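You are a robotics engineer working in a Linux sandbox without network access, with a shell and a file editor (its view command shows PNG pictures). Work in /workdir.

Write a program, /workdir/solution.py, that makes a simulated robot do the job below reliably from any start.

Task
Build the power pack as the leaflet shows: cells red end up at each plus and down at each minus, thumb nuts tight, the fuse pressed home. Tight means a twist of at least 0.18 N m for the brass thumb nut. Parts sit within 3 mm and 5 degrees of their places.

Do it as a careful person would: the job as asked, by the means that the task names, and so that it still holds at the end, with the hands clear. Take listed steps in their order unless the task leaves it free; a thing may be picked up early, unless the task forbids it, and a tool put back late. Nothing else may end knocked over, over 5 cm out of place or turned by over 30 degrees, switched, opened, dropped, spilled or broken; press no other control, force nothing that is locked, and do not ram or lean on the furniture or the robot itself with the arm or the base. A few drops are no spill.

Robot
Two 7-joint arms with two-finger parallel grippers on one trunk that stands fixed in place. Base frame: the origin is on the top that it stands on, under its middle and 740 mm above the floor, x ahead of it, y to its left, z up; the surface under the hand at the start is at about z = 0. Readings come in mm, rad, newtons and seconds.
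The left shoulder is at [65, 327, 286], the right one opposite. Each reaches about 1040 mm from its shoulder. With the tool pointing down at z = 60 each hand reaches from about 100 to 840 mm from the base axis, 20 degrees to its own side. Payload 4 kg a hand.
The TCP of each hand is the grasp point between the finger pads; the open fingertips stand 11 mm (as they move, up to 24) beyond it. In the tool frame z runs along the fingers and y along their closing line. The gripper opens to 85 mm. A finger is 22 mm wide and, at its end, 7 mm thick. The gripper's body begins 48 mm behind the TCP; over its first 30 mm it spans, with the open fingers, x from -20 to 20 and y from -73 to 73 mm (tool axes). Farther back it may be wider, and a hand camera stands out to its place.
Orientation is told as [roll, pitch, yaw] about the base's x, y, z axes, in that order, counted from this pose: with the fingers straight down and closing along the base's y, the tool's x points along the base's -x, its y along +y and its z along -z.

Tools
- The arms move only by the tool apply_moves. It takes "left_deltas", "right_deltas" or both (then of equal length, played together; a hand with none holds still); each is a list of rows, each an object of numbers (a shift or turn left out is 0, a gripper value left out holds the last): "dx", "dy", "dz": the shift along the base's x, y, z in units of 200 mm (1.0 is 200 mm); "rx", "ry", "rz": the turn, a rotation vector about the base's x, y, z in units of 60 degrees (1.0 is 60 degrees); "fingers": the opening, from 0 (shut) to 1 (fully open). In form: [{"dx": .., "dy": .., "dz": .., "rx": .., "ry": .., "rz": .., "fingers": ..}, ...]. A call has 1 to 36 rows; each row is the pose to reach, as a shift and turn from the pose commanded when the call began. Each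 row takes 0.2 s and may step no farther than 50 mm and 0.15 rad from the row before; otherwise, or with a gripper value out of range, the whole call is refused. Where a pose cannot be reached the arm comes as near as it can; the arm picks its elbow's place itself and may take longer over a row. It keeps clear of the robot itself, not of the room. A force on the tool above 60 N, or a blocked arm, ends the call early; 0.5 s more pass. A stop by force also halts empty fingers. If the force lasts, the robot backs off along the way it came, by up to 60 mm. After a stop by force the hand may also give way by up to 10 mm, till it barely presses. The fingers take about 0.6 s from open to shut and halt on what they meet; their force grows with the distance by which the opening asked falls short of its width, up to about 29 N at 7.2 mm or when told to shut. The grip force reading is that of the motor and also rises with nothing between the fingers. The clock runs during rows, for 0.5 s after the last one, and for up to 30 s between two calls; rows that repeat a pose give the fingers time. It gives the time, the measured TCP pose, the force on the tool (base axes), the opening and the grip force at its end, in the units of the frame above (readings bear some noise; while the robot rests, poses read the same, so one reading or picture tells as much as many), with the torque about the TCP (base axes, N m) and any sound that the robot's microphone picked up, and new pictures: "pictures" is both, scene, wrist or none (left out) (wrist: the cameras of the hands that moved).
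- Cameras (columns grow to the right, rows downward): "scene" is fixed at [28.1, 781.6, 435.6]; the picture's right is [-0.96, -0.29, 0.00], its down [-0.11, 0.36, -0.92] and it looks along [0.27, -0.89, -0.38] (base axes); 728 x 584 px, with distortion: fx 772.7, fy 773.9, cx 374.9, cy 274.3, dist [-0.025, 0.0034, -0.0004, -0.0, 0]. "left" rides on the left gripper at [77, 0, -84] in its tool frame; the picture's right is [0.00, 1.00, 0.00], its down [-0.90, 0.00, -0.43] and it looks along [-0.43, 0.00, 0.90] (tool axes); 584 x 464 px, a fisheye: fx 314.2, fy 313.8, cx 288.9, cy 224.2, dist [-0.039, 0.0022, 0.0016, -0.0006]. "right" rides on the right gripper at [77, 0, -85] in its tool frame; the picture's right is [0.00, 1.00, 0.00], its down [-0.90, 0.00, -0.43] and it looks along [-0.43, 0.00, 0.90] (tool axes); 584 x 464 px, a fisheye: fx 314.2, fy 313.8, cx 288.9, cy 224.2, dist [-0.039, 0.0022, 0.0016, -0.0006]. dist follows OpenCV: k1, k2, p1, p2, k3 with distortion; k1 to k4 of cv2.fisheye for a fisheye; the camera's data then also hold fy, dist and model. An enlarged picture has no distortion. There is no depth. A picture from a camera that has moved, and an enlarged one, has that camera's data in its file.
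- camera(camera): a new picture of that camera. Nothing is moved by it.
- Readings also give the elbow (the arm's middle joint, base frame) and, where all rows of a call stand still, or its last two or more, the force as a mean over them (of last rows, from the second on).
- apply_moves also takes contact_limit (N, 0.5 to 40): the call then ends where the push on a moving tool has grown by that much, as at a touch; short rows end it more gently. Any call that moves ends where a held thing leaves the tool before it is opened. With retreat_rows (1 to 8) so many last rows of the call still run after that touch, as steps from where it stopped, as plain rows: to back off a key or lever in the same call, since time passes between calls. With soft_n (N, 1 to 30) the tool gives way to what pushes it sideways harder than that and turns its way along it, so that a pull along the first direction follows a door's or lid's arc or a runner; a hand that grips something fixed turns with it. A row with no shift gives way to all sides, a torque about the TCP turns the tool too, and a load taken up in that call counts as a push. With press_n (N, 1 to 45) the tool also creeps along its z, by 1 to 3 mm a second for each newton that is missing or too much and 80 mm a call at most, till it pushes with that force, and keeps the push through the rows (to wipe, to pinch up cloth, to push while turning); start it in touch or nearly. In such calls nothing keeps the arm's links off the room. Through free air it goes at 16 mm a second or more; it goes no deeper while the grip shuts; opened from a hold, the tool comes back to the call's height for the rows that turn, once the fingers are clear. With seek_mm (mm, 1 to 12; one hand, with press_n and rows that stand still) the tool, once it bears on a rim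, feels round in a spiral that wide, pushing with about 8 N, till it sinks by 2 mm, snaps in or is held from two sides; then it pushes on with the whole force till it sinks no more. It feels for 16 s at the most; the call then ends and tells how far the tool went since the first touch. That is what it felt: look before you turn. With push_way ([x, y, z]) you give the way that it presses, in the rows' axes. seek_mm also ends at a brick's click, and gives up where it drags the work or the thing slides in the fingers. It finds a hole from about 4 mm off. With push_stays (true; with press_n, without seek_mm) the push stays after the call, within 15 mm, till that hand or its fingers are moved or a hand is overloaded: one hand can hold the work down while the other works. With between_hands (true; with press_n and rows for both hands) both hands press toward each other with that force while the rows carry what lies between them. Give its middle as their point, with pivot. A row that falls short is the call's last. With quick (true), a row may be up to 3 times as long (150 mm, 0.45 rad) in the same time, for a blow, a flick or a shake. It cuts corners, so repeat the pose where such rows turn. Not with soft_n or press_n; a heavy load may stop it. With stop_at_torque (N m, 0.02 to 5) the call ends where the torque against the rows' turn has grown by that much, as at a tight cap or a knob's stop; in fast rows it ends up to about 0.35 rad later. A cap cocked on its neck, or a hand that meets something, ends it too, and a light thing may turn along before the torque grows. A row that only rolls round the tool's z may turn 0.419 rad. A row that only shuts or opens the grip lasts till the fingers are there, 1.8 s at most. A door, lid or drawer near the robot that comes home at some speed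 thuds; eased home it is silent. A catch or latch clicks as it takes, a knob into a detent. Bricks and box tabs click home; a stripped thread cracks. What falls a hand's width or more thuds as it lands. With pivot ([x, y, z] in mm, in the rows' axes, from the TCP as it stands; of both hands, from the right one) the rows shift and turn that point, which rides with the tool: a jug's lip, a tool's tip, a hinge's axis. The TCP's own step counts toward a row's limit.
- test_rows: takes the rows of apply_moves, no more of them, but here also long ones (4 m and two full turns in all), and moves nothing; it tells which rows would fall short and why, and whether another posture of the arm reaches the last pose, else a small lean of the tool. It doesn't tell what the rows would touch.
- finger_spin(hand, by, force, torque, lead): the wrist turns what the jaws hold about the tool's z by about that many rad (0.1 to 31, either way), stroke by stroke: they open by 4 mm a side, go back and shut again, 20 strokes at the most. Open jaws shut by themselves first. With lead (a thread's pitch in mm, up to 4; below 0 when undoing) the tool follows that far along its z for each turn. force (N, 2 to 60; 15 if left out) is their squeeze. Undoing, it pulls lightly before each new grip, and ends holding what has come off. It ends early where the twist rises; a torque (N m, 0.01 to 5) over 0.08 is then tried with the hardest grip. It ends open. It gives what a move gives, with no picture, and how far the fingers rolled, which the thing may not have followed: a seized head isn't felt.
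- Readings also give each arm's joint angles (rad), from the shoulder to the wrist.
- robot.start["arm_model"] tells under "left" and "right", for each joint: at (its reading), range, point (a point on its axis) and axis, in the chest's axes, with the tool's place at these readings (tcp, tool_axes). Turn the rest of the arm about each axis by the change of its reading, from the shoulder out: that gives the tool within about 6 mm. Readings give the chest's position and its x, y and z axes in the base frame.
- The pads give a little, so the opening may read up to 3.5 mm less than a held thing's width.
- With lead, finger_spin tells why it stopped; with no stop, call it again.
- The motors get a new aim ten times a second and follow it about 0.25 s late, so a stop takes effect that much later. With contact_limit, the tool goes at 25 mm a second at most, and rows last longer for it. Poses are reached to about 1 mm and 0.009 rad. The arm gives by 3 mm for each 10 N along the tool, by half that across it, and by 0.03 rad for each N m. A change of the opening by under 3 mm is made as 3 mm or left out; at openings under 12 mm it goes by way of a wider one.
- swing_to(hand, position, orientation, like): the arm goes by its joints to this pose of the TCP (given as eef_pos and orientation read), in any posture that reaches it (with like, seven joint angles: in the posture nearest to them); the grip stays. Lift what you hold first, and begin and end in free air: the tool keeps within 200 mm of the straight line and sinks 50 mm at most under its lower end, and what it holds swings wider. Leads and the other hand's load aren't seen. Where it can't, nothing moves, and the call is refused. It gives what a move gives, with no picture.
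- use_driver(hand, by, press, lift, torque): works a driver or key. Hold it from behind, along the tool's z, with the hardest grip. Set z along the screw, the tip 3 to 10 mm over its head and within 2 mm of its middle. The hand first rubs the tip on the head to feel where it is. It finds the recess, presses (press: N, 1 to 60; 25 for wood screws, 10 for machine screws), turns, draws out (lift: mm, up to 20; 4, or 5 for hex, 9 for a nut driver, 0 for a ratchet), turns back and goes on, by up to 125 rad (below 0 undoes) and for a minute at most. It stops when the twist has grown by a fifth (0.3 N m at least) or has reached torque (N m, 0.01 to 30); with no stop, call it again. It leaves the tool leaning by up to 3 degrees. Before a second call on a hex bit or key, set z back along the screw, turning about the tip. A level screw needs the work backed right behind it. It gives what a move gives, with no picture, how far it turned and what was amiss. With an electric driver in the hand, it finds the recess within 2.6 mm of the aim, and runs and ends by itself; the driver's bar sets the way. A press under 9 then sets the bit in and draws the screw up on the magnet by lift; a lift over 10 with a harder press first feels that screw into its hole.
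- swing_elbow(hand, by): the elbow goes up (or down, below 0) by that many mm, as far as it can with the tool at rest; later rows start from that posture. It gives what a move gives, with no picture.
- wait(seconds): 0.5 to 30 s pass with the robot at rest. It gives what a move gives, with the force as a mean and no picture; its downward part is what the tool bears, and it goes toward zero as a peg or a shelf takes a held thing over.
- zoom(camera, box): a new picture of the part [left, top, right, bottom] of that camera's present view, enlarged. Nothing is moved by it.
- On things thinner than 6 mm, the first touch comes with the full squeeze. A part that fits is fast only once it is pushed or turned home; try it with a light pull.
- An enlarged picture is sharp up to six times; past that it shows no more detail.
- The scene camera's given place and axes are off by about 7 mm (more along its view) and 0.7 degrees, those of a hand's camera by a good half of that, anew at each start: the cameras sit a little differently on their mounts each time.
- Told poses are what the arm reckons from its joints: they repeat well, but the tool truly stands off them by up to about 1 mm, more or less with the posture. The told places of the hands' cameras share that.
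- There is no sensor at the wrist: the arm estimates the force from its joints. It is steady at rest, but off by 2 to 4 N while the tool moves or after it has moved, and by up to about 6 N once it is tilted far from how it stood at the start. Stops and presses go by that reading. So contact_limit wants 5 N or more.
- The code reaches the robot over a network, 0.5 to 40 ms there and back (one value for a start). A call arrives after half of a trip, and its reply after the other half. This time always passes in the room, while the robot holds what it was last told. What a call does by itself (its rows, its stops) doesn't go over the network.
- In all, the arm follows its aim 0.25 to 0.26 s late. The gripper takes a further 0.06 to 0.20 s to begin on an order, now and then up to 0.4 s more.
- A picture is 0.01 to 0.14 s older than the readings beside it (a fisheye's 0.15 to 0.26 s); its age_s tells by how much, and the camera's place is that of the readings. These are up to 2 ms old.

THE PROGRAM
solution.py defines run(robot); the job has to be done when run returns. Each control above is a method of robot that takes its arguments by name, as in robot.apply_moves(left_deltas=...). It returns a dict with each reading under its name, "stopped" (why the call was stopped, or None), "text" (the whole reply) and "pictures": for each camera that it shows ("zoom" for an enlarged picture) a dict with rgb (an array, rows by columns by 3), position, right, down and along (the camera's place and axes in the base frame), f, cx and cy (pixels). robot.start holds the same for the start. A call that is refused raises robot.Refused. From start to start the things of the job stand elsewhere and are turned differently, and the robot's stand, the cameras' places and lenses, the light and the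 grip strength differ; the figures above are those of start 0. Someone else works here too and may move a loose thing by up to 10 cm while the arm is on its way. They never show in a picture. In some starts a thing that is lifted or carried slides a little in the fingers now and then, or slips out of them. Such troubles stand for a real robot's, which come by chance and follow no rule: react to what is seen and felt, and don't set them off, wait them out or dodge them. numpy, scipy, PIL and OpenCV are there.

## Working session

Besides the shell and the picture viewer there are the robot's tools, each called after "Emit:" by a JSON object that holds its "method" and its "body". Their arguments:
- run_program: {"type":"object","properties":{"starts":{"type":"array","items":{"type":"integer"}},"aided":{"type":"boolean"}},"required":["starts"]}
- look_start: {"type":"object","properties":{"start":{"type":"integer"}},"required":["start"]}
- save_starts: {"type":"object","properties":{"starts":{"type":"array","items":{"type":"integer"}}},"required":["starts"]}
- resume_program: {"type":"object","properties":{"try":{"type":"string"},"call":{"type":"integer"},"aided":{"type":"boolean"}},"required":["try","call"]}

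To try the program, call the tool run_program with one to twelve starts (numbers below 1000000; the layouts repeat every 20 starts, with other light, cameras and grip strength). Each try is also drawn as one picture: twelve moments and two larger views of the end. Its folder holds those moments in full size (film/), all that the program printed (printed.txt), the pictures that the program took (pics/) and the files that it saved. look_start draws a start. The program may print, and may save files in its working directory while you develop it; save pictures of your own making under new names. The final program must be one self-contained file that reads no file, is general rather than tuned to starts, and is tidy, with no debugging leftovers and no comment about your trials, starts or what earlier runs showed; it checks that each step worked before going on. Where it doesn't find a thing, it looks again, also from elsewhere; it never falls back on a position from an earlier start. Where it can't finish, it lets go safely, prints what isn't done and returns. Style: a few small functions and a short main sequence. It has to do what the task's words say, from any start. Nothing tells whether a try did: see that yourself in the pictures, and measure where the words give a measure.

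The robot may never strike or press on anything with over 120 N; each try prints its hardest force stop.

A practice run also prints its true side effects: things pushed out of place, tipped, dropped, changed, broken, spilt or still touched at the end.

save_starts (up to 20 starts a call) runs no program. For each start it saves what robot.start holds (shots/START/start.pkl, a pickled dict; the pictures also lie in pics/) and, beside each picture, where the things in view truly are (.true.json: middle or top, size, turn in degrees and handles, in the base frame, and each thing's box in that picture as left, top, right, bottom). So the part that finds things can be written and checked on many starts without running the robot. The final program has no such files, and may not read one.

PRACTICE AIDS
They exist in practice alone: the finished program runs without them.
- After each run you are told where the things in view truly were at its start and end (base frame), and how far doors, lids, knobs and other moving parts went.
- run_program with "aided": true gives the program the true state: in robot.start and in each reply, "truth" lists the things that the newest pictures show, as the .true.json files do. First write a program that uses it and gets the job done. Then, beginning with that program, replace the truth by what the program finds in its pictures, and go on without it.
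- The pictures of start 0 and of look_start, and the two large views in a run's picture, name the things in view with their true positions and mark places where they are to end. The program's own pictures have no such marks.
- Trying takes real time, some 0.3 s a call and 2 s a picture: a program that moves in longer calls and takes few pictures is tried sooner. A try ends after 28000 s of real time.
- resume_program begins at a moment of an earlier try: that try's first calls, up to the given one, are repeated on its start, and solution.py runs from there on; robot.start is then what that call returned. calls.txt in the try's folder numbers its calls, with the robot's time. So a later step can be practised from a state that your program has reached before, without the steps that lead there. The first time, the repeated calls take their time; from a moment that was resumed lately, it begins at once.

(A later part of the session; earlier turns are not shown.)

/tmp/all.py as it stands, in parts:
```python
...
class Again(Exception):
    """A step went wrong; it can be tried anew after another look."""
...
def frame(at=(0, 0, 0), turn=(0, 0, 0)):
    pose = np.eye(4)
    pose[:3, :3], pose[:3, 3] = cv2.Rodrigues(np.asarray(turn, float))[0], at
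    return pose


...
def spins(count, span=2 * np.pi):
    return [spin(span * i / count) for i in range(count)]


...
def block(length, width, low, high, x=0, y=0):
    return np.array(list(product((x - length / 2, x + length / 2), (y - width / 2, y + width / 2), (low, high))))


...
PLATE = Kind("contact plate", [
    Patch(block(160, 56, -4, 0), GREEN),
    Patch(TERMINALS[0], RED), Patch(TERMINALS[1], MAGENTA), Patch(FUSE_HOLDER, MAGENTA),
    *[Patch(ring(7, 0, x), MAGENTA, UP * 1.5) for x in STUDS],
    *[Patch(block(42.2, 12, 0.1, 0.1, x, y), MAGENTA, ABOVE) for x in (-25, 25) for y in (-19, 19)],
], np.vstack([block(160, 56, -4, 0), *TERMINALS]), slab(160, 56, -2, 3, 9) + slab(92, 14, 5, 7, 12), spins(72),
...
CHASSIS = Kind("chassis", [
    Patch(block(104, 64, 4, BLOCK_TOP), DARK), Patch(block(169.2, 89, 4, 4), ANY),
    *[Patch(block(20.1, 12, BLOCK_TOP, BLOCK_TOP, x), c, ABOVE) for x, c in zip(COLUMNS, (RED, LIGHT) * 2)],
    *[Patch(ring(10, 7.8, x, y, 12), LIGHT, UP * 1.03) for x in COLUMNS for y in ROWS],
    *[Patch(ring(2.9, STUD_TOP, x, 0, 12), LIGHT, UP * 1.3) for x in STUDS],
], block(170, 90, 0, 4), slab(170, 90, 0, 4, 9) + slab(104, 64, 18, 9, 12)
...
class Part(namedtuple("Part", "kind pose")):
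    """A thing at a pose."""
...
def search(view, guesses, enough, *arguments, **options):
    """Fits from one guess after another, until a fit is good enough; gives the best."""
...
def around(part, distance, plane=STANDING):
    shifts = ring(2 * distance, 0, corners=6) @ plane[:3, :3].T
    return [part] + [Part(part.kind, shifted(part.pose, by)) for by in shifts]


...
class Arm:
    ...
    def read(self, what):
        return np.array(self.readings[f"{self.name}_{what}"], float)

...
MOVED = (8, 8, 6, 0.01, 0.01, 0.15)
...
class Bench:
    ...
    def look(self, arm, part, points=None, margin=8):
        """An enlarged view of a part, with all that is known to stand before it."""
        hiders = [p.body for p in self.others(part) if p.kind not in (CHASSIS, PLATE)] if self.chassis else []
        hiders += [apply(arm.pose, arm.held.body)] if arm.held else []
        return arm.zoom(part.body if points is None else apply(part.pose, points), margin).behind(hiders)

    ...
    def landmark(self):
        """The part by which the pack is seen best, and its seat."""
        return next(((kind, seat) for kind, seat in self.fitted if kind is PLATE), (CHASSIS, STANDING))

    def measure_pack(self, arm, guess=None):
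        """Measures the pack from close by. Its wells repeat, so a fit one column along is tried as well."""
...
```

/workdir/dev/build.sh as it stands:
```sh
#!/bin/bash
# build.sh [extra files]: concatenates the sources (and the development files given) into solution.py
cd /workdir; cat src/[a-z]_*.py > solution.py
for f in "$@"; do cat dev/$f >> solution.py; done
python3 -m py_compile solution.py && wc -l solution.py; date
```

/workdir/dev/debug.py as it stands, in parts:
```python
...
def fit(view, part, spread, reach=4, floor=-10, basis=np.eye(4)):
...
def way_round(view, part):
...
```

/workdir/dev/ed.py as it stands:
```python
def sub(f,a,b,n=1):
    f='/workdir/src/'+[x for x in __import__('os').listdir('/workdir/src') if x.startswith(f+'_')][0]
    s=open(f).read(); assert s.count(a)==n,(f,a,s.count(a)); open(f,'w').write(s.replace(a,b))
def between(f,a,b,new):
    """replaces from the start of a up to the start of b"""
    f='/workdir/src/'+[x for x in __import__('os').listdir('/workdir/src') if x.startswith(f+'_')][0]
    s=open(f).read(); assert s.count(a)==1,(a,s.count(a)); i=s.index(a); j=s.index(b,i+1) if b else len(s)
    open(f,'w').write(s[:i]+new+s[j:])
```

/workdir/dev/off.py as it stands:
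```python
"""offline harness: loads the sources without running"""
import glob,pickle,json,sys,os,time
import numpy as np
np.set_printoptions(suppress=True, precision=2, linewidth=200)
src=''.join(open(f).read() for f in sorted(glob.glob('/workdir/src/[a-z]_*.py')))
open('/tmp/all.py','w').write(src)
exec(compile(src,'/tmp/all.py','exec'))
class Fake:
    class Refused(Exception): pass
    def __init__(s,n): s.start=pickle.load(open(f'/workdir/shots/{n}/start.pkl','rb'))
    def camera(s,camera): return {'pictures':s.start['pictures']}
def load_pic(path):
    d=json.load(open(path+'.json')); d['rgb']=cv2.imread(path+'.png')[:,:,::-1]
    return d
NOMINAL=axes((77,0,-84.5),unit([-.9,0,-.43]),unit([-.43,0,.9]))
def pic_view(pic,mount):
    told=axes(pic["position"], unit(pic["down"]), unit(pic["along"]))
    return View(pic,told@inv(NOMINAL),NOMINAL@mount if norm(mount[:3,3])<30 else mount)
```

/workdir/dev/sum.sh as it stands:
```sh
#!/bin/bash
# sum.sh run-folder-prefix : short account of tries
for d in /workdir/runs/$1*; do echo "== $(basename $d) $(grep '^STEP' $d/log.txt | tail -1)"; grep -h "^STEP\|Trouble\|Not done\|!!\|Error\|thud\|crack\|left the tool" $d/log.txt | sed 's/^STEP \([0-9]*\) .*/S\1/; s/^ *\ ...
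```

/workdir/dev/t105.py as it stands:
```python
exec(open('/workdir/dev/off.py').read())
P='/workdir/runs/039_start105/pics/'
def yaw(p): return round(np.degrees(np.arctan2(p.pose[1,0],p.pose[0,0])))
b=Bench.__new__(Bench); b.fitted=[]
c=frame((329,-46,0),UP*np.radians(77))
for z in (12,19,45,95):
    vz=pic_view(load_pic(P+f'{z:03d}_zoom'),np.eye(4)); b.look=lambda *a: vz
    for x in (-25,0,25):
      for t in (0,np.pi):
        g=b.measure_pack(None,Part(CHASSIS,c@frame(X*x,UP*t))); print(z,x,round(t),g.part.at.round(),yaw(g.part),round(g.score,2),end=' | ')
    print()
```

View /workdir/dev/v.png

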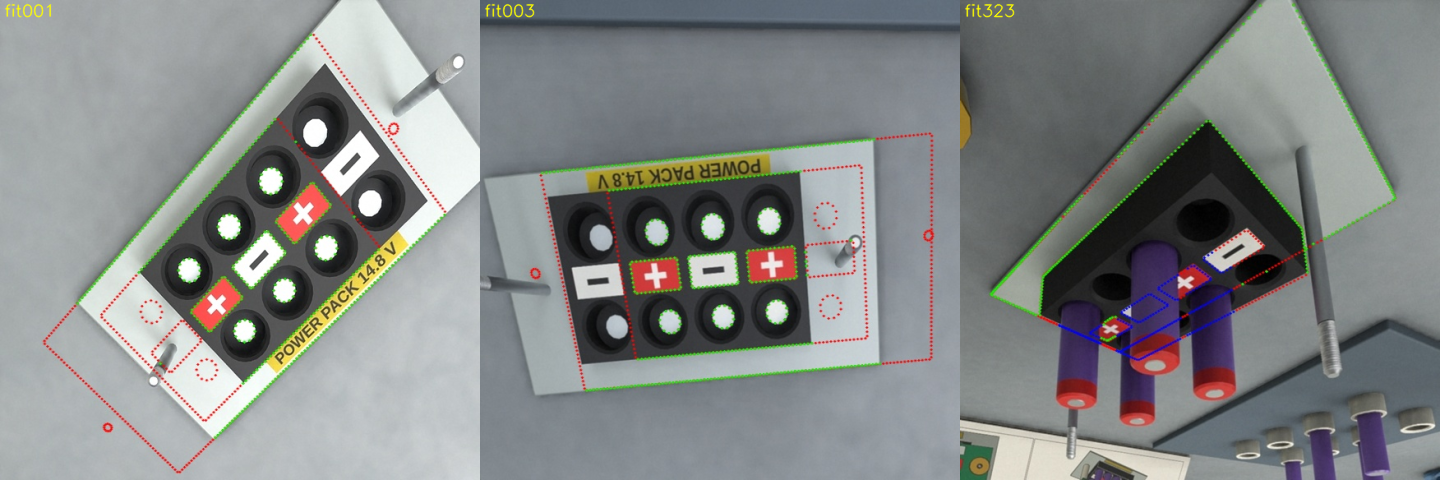

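```bash
cd /workdir; cat > /tmp/e.py <<'E'
exec(open('/workdir/dev/ed.py').read())
between('f','''    def measure_pack(''','''    def guesses_of_pack''','''    def measure_pack(self, arm, guess=None):
        """Measures the pack from close by. Its wells repeat, so a poor fit is also tried one column along."""
        kind, seat = self.landmark()
        part = guess or Part(kind, self.chassis.pose @ seat)
        view = self.look(arm, part, None if kind is PLATE else block(140, 64, 4, 50))
        found = search(view, around(part, 9), 0.75, MOVED, 8)
        if found.score < 0.88:
            slips = [frame(X * x) @ turn for x in (-25, 25) for turn in spins(1 if self.fitted else 2)]
            along = search(view, [Part(kind, found.part.pose @ slip) for slip in slips], 0.88, MOVED, 4)
            found = along if along.score > found.score + 0.08 else found
        if not self.fitted:
            found = fit(view, way_round(view, found.part), MOVED, 2)
        if found.score < (0.75 if guess else 0.56):
            raise Again("the pack is not where it was")
        self.chassis = Part(CHASSIS, found.part.pose @ inv(seat))
        return found

''')
E
python3 /tmp/e.py; dev/build.sh debug.py; sed -i 's/        g=b.measure_pack(None,\(.*\)); print(\(.*\))$/        try: g=b.measure_pack(None,\1); print(\2)\n        except Again: print("rejected",end=" | ")/' dev/t105.py; python3 dev/t105.py
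```

```text
1516 solution.py
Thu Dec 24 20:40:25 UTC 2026
12 -25 0 [329. -46.  -1.] 77 0.99 | 12 -25 3 [329. -46.  -1.] 77 0.99 | 12 0 0 [329. -46.  -1.] 77 0.99 | 12 0 3 [329. -46.  -1.] 77 0.99 | 12 25 0 [329. -46.  -1.] 77 0.99 | 12 25 3 [329. -46.  -1.] 77 0.99 | 
19 -25 0 [328. -46.  -2.] 77 0.97 | 19 -25 3 [328. -46.  -2.] 77 0.97 | 19 0 0 [328. -46.  -2.] 77 0.97 | 19 0 3 [328. -46.  -2.] 77 0.97 | rejected | 19 25 3 [328. -46.  -2.] 77 0.97 | 
45 -25 0 [329. -47.  -1.] 77 0.81 | 45 -25 3 [329. -47.  -1.] 77 0.81 | 45 0 0 [329. -47.  -1.] 77 0.81 | 45 0 3 [329. -47.  -1.] 77 0.81 | rejected | 45 25 3 [329. -47.  -1.] 77 0.81 | 
95 -25 0 [328. -46.  -1.] 77 0.97 | 95 -25 3 [328. -46.  -1.] 77 0.97 | 95 0 0 [328. -46.  -1.] 77 0.97 | 95 0 3 [328. -46.  -1.] 77 0.97 | 95 25 0 [328. -46.  -1.] 77 0.97 | 95 25 3 [328. -46.  -1.] 77 0.97 | 
```

Emit:
{"method": "run_program", "body": {"starts": [103,105,108,109,110,111,112,113,114,115,116,117], "aided": true}}

```text
start 103: the program ran to its end; ended at 1342 s after 648 calls; force stops 0; side effects: none; picture: runs/041_start103/film.png
truly, at the start (base frame, mm): power pack chassis middle [389.0, -32.0, 45.0], turned -155.0 degrees; pack cell middle [253.0, 296.0, 41.0], turned -86.0 degrees; pack cell middle [258.0, 227.0, 41.0], turned -86.0 degrees; pack cell middle [303.0, 300.0, 41.0], turned -86.0 degrees; pack cell middle [308.0, 230.0, 41.0], turned -86.0 degrees; pack cell middle [353.0, 304.0, 41.0], turned -86.0 degrees; pack cell middle [358.0, 234.0, 41.0], turned -86.0 degrees; pack cell middle [403.0, 308.0, 41.0], turned -86.0 degrees; pack cell middle [393.0, 260.0, 41.0], turned -42.0 degrees; contact plate middle [432.0, -272.0, 28.0], turned -91.0 degrees; spacer tube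 middle [337.0, -221.0, 42.0], turned -91.0 degrees; spacer tube middle [336.0, -321.0, 42.0], turned -91.0 degrees; brass thumb nut middle [240.0, -221.0, 16.0], turned -177.0 degrees; brass thumb nut middle [226.0, -358.0, 16.0], turned -162.0 degrees; yellow fuse middle [233.0, -301.0, 13.0], turned -40.0 degrees; pack cells board middle [330.0, 267.0, 12.0], turned -86.0 degrees
truly, at the end (base frame, mm): power pack chassis middle [390.0, -31.0, 45.0], turned -156.0 degrees; pack cell middle [387.0, -53.0, 40.0], turned -76.0 degrees; pack cell middle [394.0, -9.0, 40.0], turned -31.0 degrees; pack cell middle [364.0, -62.0, 40.0], turned -89.0 degrees; pack cell middle [349.0, -30.0, 40.0], turned -2.0 degrees; pack cell middle [417.0, 1.0, 40.0], turned -111.0 degrees; pack cell middle [371.0, -20.0, 40.0], turned -90.0 degrees; pack cell middle [409.0, -42.0, 40.0], turned 51.0 degrees; pack cell middle [432.0, -32.0, 40.0], turned -3.0 degrees; contact plate middle [390.0, -32.0, 81.0], turned -156.0 degrees; yellow fuse middle [390.0, -31.0, 93.0], turned 23.0 degrees; blue work shirt middle [296.0, 640.0, 41.0], its own corners (two of the hem, then the upper outer ends) [[340.0, 776.0, 2.0], [314.0, 640.0, 1.0], [220.0, 726.0, 3.0], [374.0, 710.0, 1.0]], the middle of its top edge [288.0, 502.0, 9.0], 13% lying open

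start 105: the program ran to its end; ended at 1652 s after 771 calls; force stops 0; side effects: none; picture: runs/041_start105/film.png
truly, at the start (base frame, mm): power pack chassis middle [329.0, -46.0, 45.0], turned 77.0 degrees; pack cell middle [256.0, 238.0, 41.0], turned -92.0 degrees; pack cell middle [254.0, 168.0, 41.0], turned -92.0 degrees; pack cell middle [306.0, 237.0, 41.0], turned -92.0 degrees; pack cell middle [304.0, 167.0, 41.0], turned -92.0 degrees; pack cell middle [356.0, 236.0, 41.0], turned -92.0 degrees; pack cell middle [354.0, 166.0, 41.0], turned -92.0 degrees; pack cell middle [406.0, 234.0, 41.0], turned -92.0 degrees; pack cell middle [469.0, 142.0, 41.0], turned -90.0 degrees; contact plate middle [429.0, -295.0, 28.0], turned -88.0 degrees; spacer tube middle [332.0, -249.0, 42.0], turned -88.0 degrees; spacer tube middle [336.0, -349.0, 42.0], turned -88.0 degrees; brass thumb nut middle [242.0, -232.0, 16.0], turned -88.0 degrees; brass thumb nut middle [197.0, -360.0, 16.0], turned 21.0 degrees; yellow fuse middle [232.0, -271.0, 13.0], turned -164.0 degrees; pack cells board middle [330.0, 201.0, 12.0], turned -92.0 degrees
truly, at the end (base frame, mm): power pack chassis middle [329.0, -46.0, 45.0], turned 75.0 degrees; pack cell middle [308.0, -53.0, 40.0], turned -106.0 degrees; pack cell middle [321.0, -5.0, 40.0], turned -92.0 degrees; pack cell middle [315.0, -28.0, 40.0], turned -94.0 degrees; pack cell middle [302.0, -77.0, 40.0], turned 146.0 degrees; contact plate middle [329.0, -45.0, 81.0], turned 75.0 degrees; spacer tube middle [347.0, 20.0, 38.0], turned -88.0 degrees; brass thumb nut middle [312.0, -111.0, 84.0], turned -134.0 degrees; brass thumb nut middle [346.0, 20.0, 84.0], turned -27.0 degrees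; yellow fuse middle [329.0, -45.0, 93.0], turned 74.0 degrees; blue work shirt middle [296.0, 591.0, 41.0], its own corners (two of the hem, then the upper outer ends) [[340.0, 726.0, 2.0], [314.0, 590.0, 1.0], [220.0, 676.0, 3.0], [374.0, 660.0, 1.0]], the middle of its top edge [288.0, 452.0, 9.0], 13% lying open

start 108: the program ran to its end; ended at 1318 s after 627 calls; force stops 0; side effects: none; picture: runs/041_start108/film.png
truly, at the start (base frame, mm): power pack chassis middle [367.0, -23.0, 45.0], turned -69.0 degrees; pack cell middle [224.0, 274.0, 41.0], turned 28.0 degrees; pack cell middle [258.0, 218.0, 41.0], turned -85.0 degrees; pack cell middle [302.0, 292.0, 41.0], turned -85.0 degrees; pack cell middle [307.0, 222.0, 41.0], turned -85.0 degrees; pack cell middle [352.0, 296.0, 41.0], turned -85.0 degrees; pack cell middle [357.0, 226.0, 41.0], turned -85.0 degrees; pack cell middle [402.0, 300.0, 41.0], turned -85.0 degrees; pack cell middle [407.0, 230.0, 41.0], turned -85.0 degrees; contact plate middle [430.0, -266.0, 28.0], turned -90.0 degrees; spacer tube middle [335.0, -216.0, 42.0], turned -90.0 degrees; spacer tube middle [335.0, -316.0, 42.0], turned -90.0 degrees; brass thumb nut middle [228.0, -156.0, 16.0], turned -133.0 degrees; brass thumb nut middle [236.0, -316.0, 16.0], turned -100.0 degrees; yellow fuse middle [210.0, -264.0, 13.0], turned -142.0 degrees; power pack leaflet middle [602.0, 20.0, 133.0], turned -90.0 degrees
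truly, at the end (base frame, mm): power pack chassis middle [366.0, -24.0, 45.0], turned -71.0 degrees; pack cell middle [387.0, -31.0, 40.0], turned 77.0 degrees; pack cell middle [395.0, -54.0, 40.0], turned -96.0 degrees; pack cell middle [361.0, -66.0, 40.0], turned -97.0 degrees; pack cell middle [380.0, -7.0, 40.0], turned -97.0 degrees; pack cell middle [353.0, -42.0, 40.0], turned -82.0 degrees; pack cell middle [372.0, 18.0, 40.0], turned 32.0 degrees; pack cell middle [345.0, -18.0, 40.0], turned 129.0 degrees; pack cell middle [338.0, 6.0, 40.0], turned -87.0 degrees; contact plate middle [366.0, -25.0, 81.0], turned -72.0 degrees; spacer tube middle [387.0, -89.0, 38.0], turned -92.0 degrees; brass thumb nut middle [388.0, -88.0, 84.0], turned -165.0 degrees; yellow fuse middle [367.0, -26.0, 93.0], turned 108.0 degrees; blue work shirt middle [296.0, 641.0, 41.0], its own corners (two of the hem, then the upper outer ends) [[340.0, 776.0, 2.0], [314.0, 640.0, 1.0], [220.0, 726.0, 3.0], [374.0, 710.0, 1.0]], the middle of its top edge [288.0, 502.0, 9.0], 13% lying open

start 109: the program ran to its end; ended at 1424 s after 680 calls; force stops 0; side effects: none; picture: runs/041_start109/film.png
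truly, at the start (base frame, mm): power pack chassis middle [304.0, 20.0, 45.0], turned 34.0 degrees; pack cell middle [262.0, 306.0, 41.0], turned -94.0 degrees; pack cell middle [257.0, 236.0, 41.0], turned -94.0 degrees; pack cell middle [312.0, 302.0, 41.0], turned -94.0 degrees; pack cell middle [307.0, 232.0, 41.0], turned -94.0 degrees; pack cell middle [362.0, 299.0, 41.0], turned -94.0 degrees; pack cell middle [357.0, 229.0, 41.0], turned -94.0 degrees; pack cell middle [412.0, 295.0, 41.0], turned -94.0 degrees; pack cell middle [460.0, 206.0, 41.0], turned 32.0 degrees; contact plate middle [408.0, -265.0, 28.0], turned -89.0 degrees; spacer tube middle [312.0, -217.0, 42.0], turned -89.0 degrees; spacer tube middle [314.0, -317.0, 42.0], turned -89.0 degrees; brass thumb nut middle [210.0, -223.0, 16.0], turned -61.0 degrees; brass thumb nut middle [196.0, -366.0, 16.0], turned 27.0 degrees; yellow fuse middle [190.0, -263.0, 13.0], turned 29.0 degrees; power pack leaflet middle [610.0, -10.0, 133.0], turned -90.0 degrees
truly, at the end (base frame, mm): power pack chassis middle [305.0, 21.0, 45.0], turned 32.0 degrees; pack cell middle [306.0, 43.0, 40.0], turned -60.0 degrees; pack cell middle [327.0, 56.0, 40.0], turned -91.0 degrees; pack cell middle [263.0, 17.0, 40.0], turned -151.0 degrees; pack cell middle [285.0, 30.0, 40.0], turned -138.0 degrees; contact plate middle [305.0, 20.0, 81.0], turned 31.0 degrees; spacer tube middle [247.0, -14.0, 38.0], turned -83.0 degrees; spacer tube middle [363.0, 56.0, 38.0], turned -121.0 degrees; brass thumb nut middle [247.0, -15.0, 84.0], turned -95.0 degrees; brass thumb nut middle [363.0, 56.0, 84.0], turned -20.0 degrees; yellow fuse middle [305.0, 20.0, 93.0], turned -148.0 degrees; blue work shirt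 middle [296.0, 640.0, 41.0], its own corners (two of the hem, then the upper outer ends) [[340.0, 776.0, 2.0], [314.0, 640.0, 1.0], [220.0, 726.0, 3.0], [374.0, 710.0, 1.0]], the middle of its top edge [288.0, 502.0, 9.0], 13% lying open

start 110: the program ran to its end; ended at 1337 s after 633 calls; force stops 0; side effects: none; picture: runs/041_start110/film.png
truly, at the start (base frame, mm): power pack chassis middle [219.0, -20.0, 45.0], turned 63.0 degrees; pack cell middle [251.0, 286.0, 41.0], turned -87.0 degrees; pack cell middle [255.0, 216.0, 41.0], turned -87.0 degrees; pack cell middle [301.0, 288.0, 41.0], turned -87.0 degrees; pack cell middle [304.0, 218.0, 41.0], turned -87.0 degrees; pack cell middle [351.0, 291.0, 41.0], turned -87.0 degrees; pack cell middle [354.0, 221.0, 41.0], turned -87.0 degrees; pack cell middle [401.0, 293.0, 41.0], turned -87.0 degrees; pack cell middle [404.0, 224.0, 41.0], turned -87.0 degrees; contact plate middle [430.0, -266.0, 28.0], turned -90.0 degrees; spacer tube middle [335.0, -216.0, 42.0], turned -90.0 degrees; spacer tube middle [335.0, -316.0, 42.0], turned -90.0 degrees; brass thumb nut middle [191.0, -172.0, 16.0], turned 114.0 degrees; brass thumb nut middle [205.0, -362.0, 16.0], turned 9.0 degrees; yellow fuse middle [197.0, -254.0, 13.0], turned -90.0 degrees; pack cells board middle [328.0, 255.0, 12.0], turned -87.0 degrees
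truly, at the end (base frame, mm): power pack chassis middle [218.0, -22.0, 45.0], turned 61.0 degrees; pack cell middle [208.0, -2.0, 40.0], turned -83.0 degrees; pack cell middle [252.0, 3.0, 40.0], turned 34.0 degrees; pack cell middle [221.0, 20.0, 40.0], turned -86.0 degrees; pack cell middle [196.0, -24.0, 40.0], turned -142.0 degrees; pack cell middle [216.0, -64.0, 40.0], turned -99.0 degrees; pack cell middle [240.0, -20.0, 40.0], turned -104.0 degrees; pack cell middle [228.0, -41.0, 40.0], turned -98.0 degrees; pack cell middle [184.0, -46.0, 40.0], turned -9.0 degrees; contact plate middle [218.0, -21.0, 81.0], turned 61.0 degrees; brass thumb nut middle [251.0, 38.0, 84.0], turned 103.0 degrees; yellow fuse middle [217.0, -22.0, 93.0], turned -119.0 degrees; blue work shirt middle [296.0, 641.0, 41.0], its own corners (two of the hem, then the upper outer ends) [[340.0, 776.0, 2.0], [314.0, 640.0, 1.0], [220.0, 726.0, 3.0], [374.0, 710.0, 1.0]], the middle of its top edge [288.0, 502.0, 9.0], 13% lying open

start 111: the program ran to its end; ended at 1669 s after 743 calls; force stops 0; side effects: none; picture: runs/041_start111/film.png
truly, at the start (base frame, mm): power pack chassis middle [214.0, -23.0, 45.0], turned 58.0 degrees; pack cell middle [256.0, 299.0, 41.0], turned -87.0 degrees; pack cell middle [260.0, 229.0, 41.0], turned -87.0 degrees; pack cell middle [306.0, 302.0, 41.0], turned -87.0 degrees; pack cell middle [310.0, 232.0, 41.0], turned -87.0 degrees; pack cell middle [356.0, 305.0, 41.0], turned -87.0 degrees; pack cell middle [360.0, 235.0, 41.0], turned -87.0 degrees; pack cell middle [406.0, 308.0, 41.0], turned -87.0 degrees; pack cell middle [410.0, 238.0, 41.0], turned -87.0 degrees; contact plate middle [423.0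, -293.0, 28.0], turned -97.0 degrees; spacer tube middle [335.0, -231.0, 42.0], turned -97.0 degrees; spacer tube middle [322.0, -330.0, 42.0], turned -97.0 degrees; brass thumb nut middle [206.0, -162.0, 16.0], turned -35.0 degrees; brass thumb nut middle [196.0, -313.0, 16.0], turned 40.0 degrees; yellow fuse middle [213.0, -263.0, 13.0], turned -63.0 degrees; power pack leaflet middle [610.0, -3.0, 133.0], turned -92.0 degrees
truly, at the end (base frame, mm): power pack chassis middle [213.0, -23.0, 45.0], turned 55.0 degrees; pack cell middle [206.0, -2.0, 40.0], turned -95.0 degrees; pack cell middle [191.0, -23.0, 40.0], turned 174.0 degrees; pack cell middle [220.0, 18.0, 40.0], turned -135.0 degrees; pack cell middle [221.0, -44.0, 40.0], turned 163.0 degrees; pack cell middle [235.0, -23.0, 40.0], turned -92.0 degrees; pack cell middle [177.0, -43.0, 40.0], turned -31.0 degrees; pack cell middle [250.0, -2.0, 40.0], turned -94.0 degrees; pack cell middle [207.0, -64.0, 40.0], turned -90.0 degrees; contact plate middle [214.0, -22.0, 81.0], turned 54.0 degrees; spacer tube middle [175.0, -79.0, 38.0], turned -100.0 degrees; brass thumb nut middle [174.0, -79.0, 84.0], turned -51.0 degrees; yellow fuse middle [214.0, -23.0, 93.0], turned -126.0 degrees; blue work shirt middle [296.0, 640.0, 41.0], its own corners (two of the hem, then the upper outer ends) [[340.0, 776.0, 2.0], [314.0, 640.0, 1.0], [220.0, 726.0, 3.0], [374.0, 710.0, 1.0]], the middle of its top edge [288.0, 502.0, 9.0], 13% lying open

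start 112: the program ran to its end; ended at 1247 s after 619 calls; force stops 0; side effects: none; picture: runs/041_start112/film.png
truly, at the start (base frame, mm): power pack chassis middle [286.0, 50.0, 45.0], turned 89.0 degrees; pack cell middle [210.0, 308.0, 41.0], turned -148.0 degrees; pack cell middle [252.0, 250.0, 41.0], turned -89.0 degrees; pack cell middle [301.0, 321.0, 41.0], turned -89.0 degrees; pack cell middle [302.0, 251.0, 41.0], turned -89.0 degrees; pack cell middle [351.0, 322.0, 41.0], turned -89.0 degrees; pack cell middle [352.0, 252.0, 41.0], turned -89.0 degrees; pack cell middle [401.0, 323.0, 41.0], turned -89.0 degrees; pack cell middle [402.0, 253.0, 41.0], turned -89.0 degrees; contact plate middle [418.0, -213.0, 28.0], turned -88.0 degrees; spacer tube middle [321.0, -167.0, 42.0], turned -88.0 degrees; spacer tube middle [325.0, -267.0, 42.0], turned -88.0 degrees; brass thumb nut middle [234.0, -105.0, 16.0], turned -8.0 degrees; brass thumb nut middle [244.0, -265.0, 16.0], turned 20.0 degrees; yellow fuse middle [204.0, -185.0, 13.0], turned 142.0 degrees; power pack leaflet middle [598.0, 57.0, 133.0], turned -88.0 degrees
truly, at the end (base frame, mm): power pack chassis middle [287.0, 49.0, 45.0], turned 87.0 degrees; pack cell middle [270.0, 63.0, 40.0], turned -121.0 degrees; pack cell middle [271.0, 88.0, 40.0], turned -122.0 degrees; pack cell middle [307.0, 85.0, 40.0], turned -122.0 degrees; pack cell middle [268.0, 38.0, 40.0], turned -138.0 degrees; pack cell middle [306.0, 61.0, 40.0], turned -134.0 degrees; pack cell middle [267.0, 13.0, 40.0], turned -61.0 degrees; pack cell middle [304.0, 36.0, 40.0], turned -81.0 degrees; pack cell middle [303.0, 11.0, 40.0], turned -90.0 degrees; contact plate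 middle [287.0, 50.0, 81.0], turned 86.0 degrees; spacer tube middle [284.0, -19.0, 38.0], turned -96.0 degrees; brass thumb nut middle [291.0, 117.0, 84.0], turned -40.0 degrees; brass thumb nut middle [283.0, -19.0, 84.0], turned -5.0 degrees; yellow fuse middle [287.0, 49.0, 93.0], turned -94.0 degrees; blue work shirt middle [296.0, 691.0, 41.0], its own corners (two of the hem, then the upper outer ends) [[340.0, 826.0, 2.0], [314.0, 690.0, 1.0], [220.0, 776.0, 3.0], [374.0, 760.0, 1.0]], the middle of its top edge [288.0, 552.0, 9.0], 13% lying open

start 113: the program ran to its end; ended at 1483 s after 699 calls; force stops 0; side effects: none; picture: runs/041_start113/film.png
truly, at the start (base frame, mm): power pack chassis middle [216.0, -3.0, 45.0], turned -126.0 degrees; pack cell middle [261.0, 269.0, 41.0], turned -89.0 degrees; pack cell middle [263.0, 199.0, 41.0], turned -89.0 degrees; pack cell middle [311.0, 270.0, 41.0], turned -89.0 degrees; pack cell middle [313.0, 200.0, 41.0], turned -89.0 degrees; pack cell middle [361.0, 271.0, 41.0], turned -89.0 degrees; pack cell middle [363.0, 201.0, 41.0], turned -89.0 degrees; pack cell middle [411.0, 272.0, 41.0], turned -89.0 degrees; pack cell middle [413.0, 202.0, 41.0], turned -89.0 degrees; contact plate middle [420.0, -249.0, 28.0], turned -86.0 degrees; spacer tube middle [322.0, -206.0, 42.0], turned -86.0 degrees; spacer tube middle [329.0, -306.0, 42.0], turned -86.0 degrees; brass thumb nut middle [193.0, -183.0, 16.0], turned 165.0 degrees; brass thumb nut middle [214.0, -342.0, 16.0], turned 111.0 degrees; yellow fuse middle [201.0, -245.0, 13.0], turned 106.0 degrees; power pack leaflet middle [618.0, -21.0, 133.0], turned -90.0 degrees
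truly, at the end (base frame, mm): power pack chassis middle [216.0, -2.0, 45.0], turned -128.0 degrees; pack cell middle [222.0, -24.0, 40.0], turned -94.0 degrees; pack cell middle [238.0, -4.0, 40.0], turned -177.0 degrees; pack cell middle [207.0, -43.0, 40.0], turned 179.0 degrees; pack cell middle [209.0, 19.0, 40.0], turned 170.0 degrees; pack cell middle [253.0, 16.0, 40.0], turned -68.0 degrees; pack cell middle [225.0, 39.0, 40.0], turned -115.0 degrees; pack cell middle [179.0, -21.0, 40.0], turned -94.0 degrees; pack cell middle [194.0, -1.0, 40.0], turned -101.0 degrees; contact plate middle [215.0, -2.0, 81.0], turned -128.0 degrees; spacer tube middle [257.0, 51.0, 38.0], turned -85.0 degrees; spacer tube middle [174.0, -56.0, 38.0], turned -94.0 degrees; brass thumb nut middle [174.0, -56.0, 84.0], turned 136.0 degrees; brass thumb nut middle [258.0, 52.0, 84.0], turned 88.0 degrees; yellow fuse middle [215.0, -3.0, 93.0], turned -129.0 degrees; blue work shirt middle [296.0, 640.0, 41.0], its own corners (two of the hem, then the upper outer ends) [[340.0, 776.0, 2.0], [314.0, 640.0, 1.0], [220.0, 726.0, 3.0], [374.0, 710.0, 1.0]], the middle of its top edge [288.0, 502.0, 9.0], 13% lying open

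start 114: the program ran to its end; ended at 2024 s after 810 calls; force stops 0; side effects: none; picture: runs/041_start114/film.png
truly, at the start (base frame, mm): power pack chassis middle [339.0, -94.0, 45.0], turned 5.0 degrees; pack cell middle [261.0, 248.0, 41.0], turned -92.0 degrees; pack cell middle [258.0, 178.0, 41.0], turned -92.0 degrees; pack cell middle [311.0, 246.0, 41.0], turned -92.0 degrees; pack cell middle [308.0, 176.0, 41.0], turned -92.0 degrees; pack cell middle [361.0, 244.0, 41.0], turned -92.0 degrees; pack cell middle [358.0, 174.0, 41.0], turned -92.0 degrees; pack cell middle [411.0, 242.0, 41.0], turned -92.0 degrees; pack cell middle [408.0, 173.0, 41.0], turned -92.0 degrees; contact plate middle [426.0, -304.0, 28.0], turned -91.0 degrees; spacer tube middle [331.0, -253.0, 42.0], turned -91.0 degrees; spacer tube middle [330.0, -353.0, 42.0], turned -91.0 degrees; brass thumb nut middle [217.0, -255.0, 16.0], turned 167.0 degrees; brass thumb nut middle [213.0, -412.0, 16.0], turned 173.0 degrees; yellow fuse middle [207.0, -310.0, 13.0], turned -146.0 degrees; pack parts board middle [331.0, -303.0, 14.0], turned -91.0 degrees
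truly, at the end (base frame, mm): power pack chassis middle [339.0, -94.0, 45.0], turned 5.0 degrees; pack cell middle [353.0, -111.0, 40.0], turned -83.0 degrees; pack cell middle [359.0, 21.0, 9.0], turned -105.0 degrees; pack cell middle [201.0, -121.0, 33.0], turned -94.0 degrees; pack cell middle [200.0, 1.0, 33.0], turned -95.0 degrees; pack cell middle [376.0, 243.0, 47.0], turned -99.0 degrees; pack cell middle [300.0, -79.0, 40.0], turned -41.0 degrees; pack cell middle [411.0, 242.0, 41.0], turned -92.0 degrees; pack cell middle [303.0, -116.0, 40.0], turned -116.0 degrees; contact plate middle [426.0, -304.0, 28.0], turned -91.0 degrees; spacer tube middle [331.0, -253.0, 42.0], turned -91.0 degrees; spacer tube middle [330.0, -353.0, 42.0], turned -91.0 degrees; brass thumb nut middle [217.0, -255.0, 16.0], turned 167.0 degrees; brass thumb nut middle [213.0, -412.0, 16.0], turned 173.0 degrees; yellow fuse middle [207.0, -310.0, 13.0], turned -146.0 degrees; blue work shirt middle [296.0, 590.0, 41.0], its own corners (two of the hem, then the upper outer ends) [[340.0, 726.0, 2.0], [314.0, 590.0, 1.0], [220.0, 676.0, 3.0], [374.0, 660.0, 1.0]], the middle of its top edge [288.0, 452.0, 9.0], 13% lying open

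start 115: the program ran to its end; ended at 2328 s after 952 calls; force stops 0; side effects: none; picture: runs/041_start115/film.png
truly, at the start (base frame, mm): power pack chassis middle [317.0, 56.0, 45.0], turned 95.0 degrees; pack cell middle [257.0, 342.0, 41.0], turned -90.0 degrees; pack cell middle [257.0, 272.0, 41.0], turned -90.0 degrees; pack cell middle [307.0, 342.0, 41.0], turned -90.0 degrees; pack cell middle [307.0, 272.0, 41.0], turned -90.0 degrees; pack cell middle [357.0, 342.0, 41.0], turned -90.0 degrees; pack cell middle [357.0, 272.0, 41.0], turned -90.0 degrees; pack cell middle [407.0, 342.0, 41.0], turned -90.0 degrees; pack cell middle [475.0, 260.0, 41.0], turned 156.0 degrees; contact plate middle [427.0, -230.0, 28.0], turned -94.0 degrees; spacer tube middle [335.0, -174.0, 42.0], turned -94.0 degrees; spacer tube middle [328.0, -274.0, 42.0], turned -94.0 degrees; brass thumb nut middle [247.0, -148.0, 16.0], turned -94.0 degrees; brass thumb nut middle [205.0, -318.0, 16.0], turned 15.0 degrees; yellow fuse middle [242.0, -217.0, 24.0], turned -94.0 degrees; pack parts board middle [332.0, -224.0, 14.0], turned -94.0 degrees
truly, at the end (base frame, mm): power pack chassis middle [315.0, 58.0, 45.0], turned 93.0 degrees; pack cell middle [333.0, 72.0, 40.0], turned -74.0 degrees; pack cell middle [297.0, 45.0, 40.0], turned -113.0 degrees; pack cell middle [331.0, 97.0, 40.0], turned -87.0 degrees; pack cell middle [334.0, 47.0, 40.0], turned 179.0 degrees; pack cell middle [297.0, 70.0, 40.0], turned -90.0 degrees; pack cell middle [299.0, 20.0, 40.0], turned -175.0 degrees; pack cell middle [295.0, 95.0, 40.0], turned -164.0 degrees; pack cell middle [335.0, 22.0, 40.0], turned 154.0 degrees; contact plate middle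 [315.0, 59.0, 81.0], turned 92.0 degrees; spacer tube middle [318.0, -10.0, 38.0], turned -88.0 degrees; spacer tube middle [312.0, 126.0, 38.0], turned -59.0 degrees; brass thumb nut middle [312.0, 126.0, 84.0], turned -110.0 degrees; brass thumb nut middle [319.0, -9.0, 84.0], turned 20.0 degrees; yellow fuse middle [315.0, 59.0, 93.0], turned -90.0 degrees; blue work shirt middle [296.0, 691.0, 41.0], its own corners (two of the hem, then the upper outer ends) [[340.0, 826.0, 2.0], [314.0, 690.0, 1.0], [220.0, 776.0, 3.0], [374.0, 760.0, 1.0]], the middle of its top edge [288.0, 552.0, 9.0], 13% lying open

start 116: the program ran to its end; ended at 1378 s after 641 calls; force stops 0; side effects: none; picture: runs/041_start116/film.png
truly, at the start (base frame, mm): power pack chassis middle [167.0, -30.0, 45.0], turned -137.0 degrees; pack cell middle [202.0, 295.0, 41.0], turned -86.0 degrees; pack cell middle [207.0, 225.0, 41.0], turned -86.0 degrees; pack cell middle [252.0, 298.0, 41.0], turned -86.0 degrees; pack cell middle [257.0, 228.0, 41.0], turned -86.0 degrees; pack cell middle [302.0, 301.0, 41.0], turned -86.0 degrees; pack cell middle [307.0, 231.0, 41.0], turned -86.0 degrees; pack cell middle [352.0, 304.0, 41.0], turned -86.0 degrees; pack cell middle [357.0, 234.0, 41.0], turned -86.0 degrees; contact plate middle [372.0, -283.0, 28.0], turned -87.0 degrees; spacer tube middle [275.0, -238.0, 42.0], turned -87.0 degrees; spacer tube middle [280.0, -338.0, 42.0], turned -87.0 degrees; brass thumb nut middle [146.0, -237.0, 16.0], turned -64.0 degrees; brass thumb nut middle [192.0, -337.0, 16.0], turned 74.0 degrees; yellow fuse middle [147.0, -290.0, 13.0], turned -142.0 degrees; power pack leaflet middle [551.0, -3.0, 133.0],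 turned -90.0 degrees
truly, at the end (base frame, mm): power pack chassis middle [168.0, -27.0, 45.0], turned -138.0 degrees; pack cell middle [146.0, -22.0, 40.0], turned -58.0 degrees; pack cell middle [165.0, -6.0, 40.0], turned 0.0 degrees; pack cell middle [152.0, -66.0, 40.0], turned -81.0 degrees; pack cell middle [189.0, -32.0, 40.0], turned -92.0 degrees; pack cell middle [170.0, -49.0, 40.0], turned -137.0 degrees; pack cell middle [184.0, 10.0, 40.0], turned -134.0 degrees; pack cell middle [127.0, -39.0, 40.0], turned 17.0 degrees; pack cell middle [208.0, -16.0, 40.0], turned -76.0 degrees; contact plate middle [167.0, -28.0, 81.0], turned -139.0 degrees; spacer tube middle [117.0, -72.0, 38.0], turned -91.0 degrees; spacer tube middle [218.0, 18.0, 38.0], turned -71.0 degrees; brass thumb nut middle [117.0, -73.0, 84.0], turned -78.0 degrees; brass thumb nut middle [219.0, 18.0, 84.0], turned 45.0 degrees; yellow fuse middle [167.0, -29.0, 93.0], turned -139.0 degrees; blue work shirt middle [246.0, 641.0, 41.0], its own corners (two of the hem, then the upper outer ends) [[290.0, 776.0, 2.0], [264.0, 640.0, 1.0], [170.0, 726.0, 3.0], [324.0, 710.0, 1.0]], the middle of its top edge [238.0, 502.0, 9.0], 13% lying open

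start 117: the program ran to its end; ended at 1611 s after 728 calls; force stops 0; side effects: none; picture: runs/041_start117/film.png
truly, at the start (base frame, mm): power pack chassis middle [241.0, 87.0, 45.0], turned -15.0 degrees; pack cell middle [142.0, 319.0, 9.0], turned 90.0 degrees; pack cell middle [260.0, 261.0, 41.0], turned -90.0 degrees; pack cell middle [310.0, 331.0, 41.0], turned -90.0 degrees; pack cell middle [310.0, 261.0, 41.0], turned -90.0 degrees; pack cell middle [360.0, 331.0, 41.0], turned -90.0 degrees; pack cell middle [360.0, 261.0, 41.0], turned -90.0 degrees; pack cell middle [410.0, 331.0, 41.0], turned -90.0 degrees; pack cell middle [410.0, 261.0, 41.0], turned -90.0 degrees; contact plate middle [424.0, -217.0, 28.0], turned -86.0 degrees; spacer tube middle [326.0, -173.0, 42.0], turned -86.0 degrees; spacer tube middle [333.0, -273.0, 42.0], turned -86.0 degrees; brass thumb nut middle [230.0, -145.0, 16.0], turned 42.0 degrees; brass thumb nut middle [248.0, -326.0, 16.0], turned 159.0 degrees; yellow fuse middle [220.0, -246.0, 13.0], turned 1.0 degrees; power pack leaflet middle [609.0, 16.0, 133.0], turned -90.0 degrees
truly, at the end (base frame, mm): power pack chassis middle [243.0, 85.0, 45.0], turned -16.0 degrees; pack cell middle [260.0, 99.0, 40.0], turned 175.0 degrees; pack cell middle [236.0, 106.0, 40.0], turned -92.0 degrees; pack cell middle [284.0, 92.0, 40.0], turned -93.0 degrees; pack cell middle [226.0, 71.0, 40.0], turned -46.0 degrees; pack cell middle [202.0, 79.0, 40.0], turned -91.0 degrees; pack cell middle [250.0, 64.0, 40.0], turned -128.0 degrees; pack cell middle [274.0, 58.0, 40.0], turned -179.0 degrees; pack cell middle [212.0, 113.0, 40.0], turned 177.0 degrees; contact plate middle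 [243.0, 84.0, 81.0], turned -16.0 degrees; spacer tube middle [178.0, 104.0, 38.0], turned -85.0 degrees; spacer tube middle [308.0, 66.0, 38.0], turned -91.0 degrees; brass thumb nut middle [308.0, 66.0, 84.0], turned 6.0 degrees; brass thumb nut middle [178.0, 104.0, 84.0], turned 106.0 degrees; yellow fuse middle [243.0, 84.0, 93.0], turned 164.0 degrees; blue work shirt middle [296.0, 690.0, 41.0], its own corners (two of the hem, then the upper outer ends) [[340.0, 826.0, 2.0], [314.0, 690.0, 1.0], [220.0, 776.0, 3.0], [374.0, 760.0, 1.0]], the middle of its top edge [288.0, 552.0, 9.0], 13% lying open
```

```bash
cd /workdir; dev/sum.sh 041 110 | grep -v "^$" | head -90; grep -h "  RED" runs/041*/log.txt | awk '{k=$2; v=($2=="contact")?$4:$3; b=sprintf("%.1f",v); c[k" "b" "$NF]++} END{for(x in c) print x, c[x]}' | sort | tr '\n' ';'
```

```text
== 041_start103 STEP 15 clear_away  real 1337
== 041_start105 STEP 15 clear_away  real 1793
S1: #74 160.0 stopped in row 5 (left hand): the held thing left the tool
S1: the left hand did not get there: stopped in row 5 (left hand): the held thing left the tool
S12: #406 616.0 stopped in row 3 (left hand): the held thing left the tool
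S12: the left hand did not get there: stopped in row 3 (left hand): the held thing left the tool
S14: #667 1453.8 stopped in row 6 (left hand): the held thing left the tool
S14: the left hand did not get there: stopped in row 6 (left hand): the held thing left the tool
== 041_start108 STEP 15 clear_away  real 1406
== 041_start109 STEP 15 clear_away  real 1503
S14: the fingers did not close on the fuse.
== 041_start110 STEP 15 clear_away  real 1411
== 041_start111 STEP 15 clear_away  real 2059
S8: #253 380.9 stopped in row 8 (left hand): the held thing left the tool
S8: the cell is not in the fingers as it was.
S8: #295 474.0 stopped in row 10 (right hand): the held thing left the tool
S8: the right hand did not get there: stopped in row 10 (right hand): the held thing left the tool
== 041_start112 STEP 15 clear_away  real 1249
== 041_start113 STEP 15 clear_away  real 1680
S11: #338 471.4 stopped in row 2 (left hand): the held thing left the tool
S11: the left hand did not get there: stopped in row 2 (left hand): the held thing left the tool
2 S11: no contact plate is to be seen.
== 041_start114 STEP 5 clear_away  real 3020
2 S2: the cell is not in the fingers as it was.
S3: #158 283.4 stopped in row 8 (left hand): the held thing left the tool
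S3: the cell is not in the fingers as it was.
5 S4: the cell is not where it was.
S4: #407 949.3 stopped in row 9 (right hand): the held thing left the tool
S4: the cell is not in the fingers as it was.
3 S4: the cell is not where it was.
S4: #617 1380.0 stopped in row 6 (left hand): the held thing left the tool
S4: the fingers did not close on the cell.
S4: the cell cannot be brought to its seat.
3 S4: the cell is not where it was.
S5: Not done: a cell at plus; a cell at minus; a cell at minus; a cell at minus; a cell at minus; a spacer tube; a
== 041_start115 STEP 15 clear_away  real 2848
S1: #69 143.1 stopped in row 4 (left hand): the held thing left the tool
S1: the cell is not in the fingers as it was.
S8: #297 481.1 stopped in row 15 (left hand): the held thing left the tool
S8: the left hand did not get there: stopped in row 15 (left hand): the held thing left the tool
S8: #340 615.5 stopped in row 6 (right hand): the held thing left the tool
S8: the right hand did not get there: stopped in row 6 (right hand): the held thing left the tool
S8: the fingers did not close on the cell.
2 S8: the cell cannot be brought to its seat.
== 041_start116 STEP 15 clear_away  real 1427
== 041_start117 STEP 15 clear_away  real 1779
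S4: the cell is not in the fingers as it was.
S14: the fingers did not close on the fuse.
cell -0.0 kept 56;cell -0.1 kept 14;cell 0.0 TURNED 1;cell 0.0 kept 26;cell 0.1 kept 12;cell 0.3 kept 1;cell 0.5 kept 19;cell 0.6 kept 21;cell 0.7 kept 11;cell 0.8 kept 24;cell 0.9 kept 24;cell 1.0 kept 7;cell 1.1 kept 2;chassis -0.0 kept 30;chassis 0.0 kept 34;chassis 0.1 kept 2;chassis 0.7 kept 12;chassis 0.8 kept 23;chassis 0.9 TURNED 1;chassis 0.9 kept 20;chassis 1.0 kept 11;chassis 1.1 kept 1;contact -0.0 kept 7;contact -0.1 kept 3;contact 0.0 kept 4;contact 0.9 kept 1;contact 1.0 TURNED 1;contact 1.0 kept 5;contact 1.1 kept 2;
```

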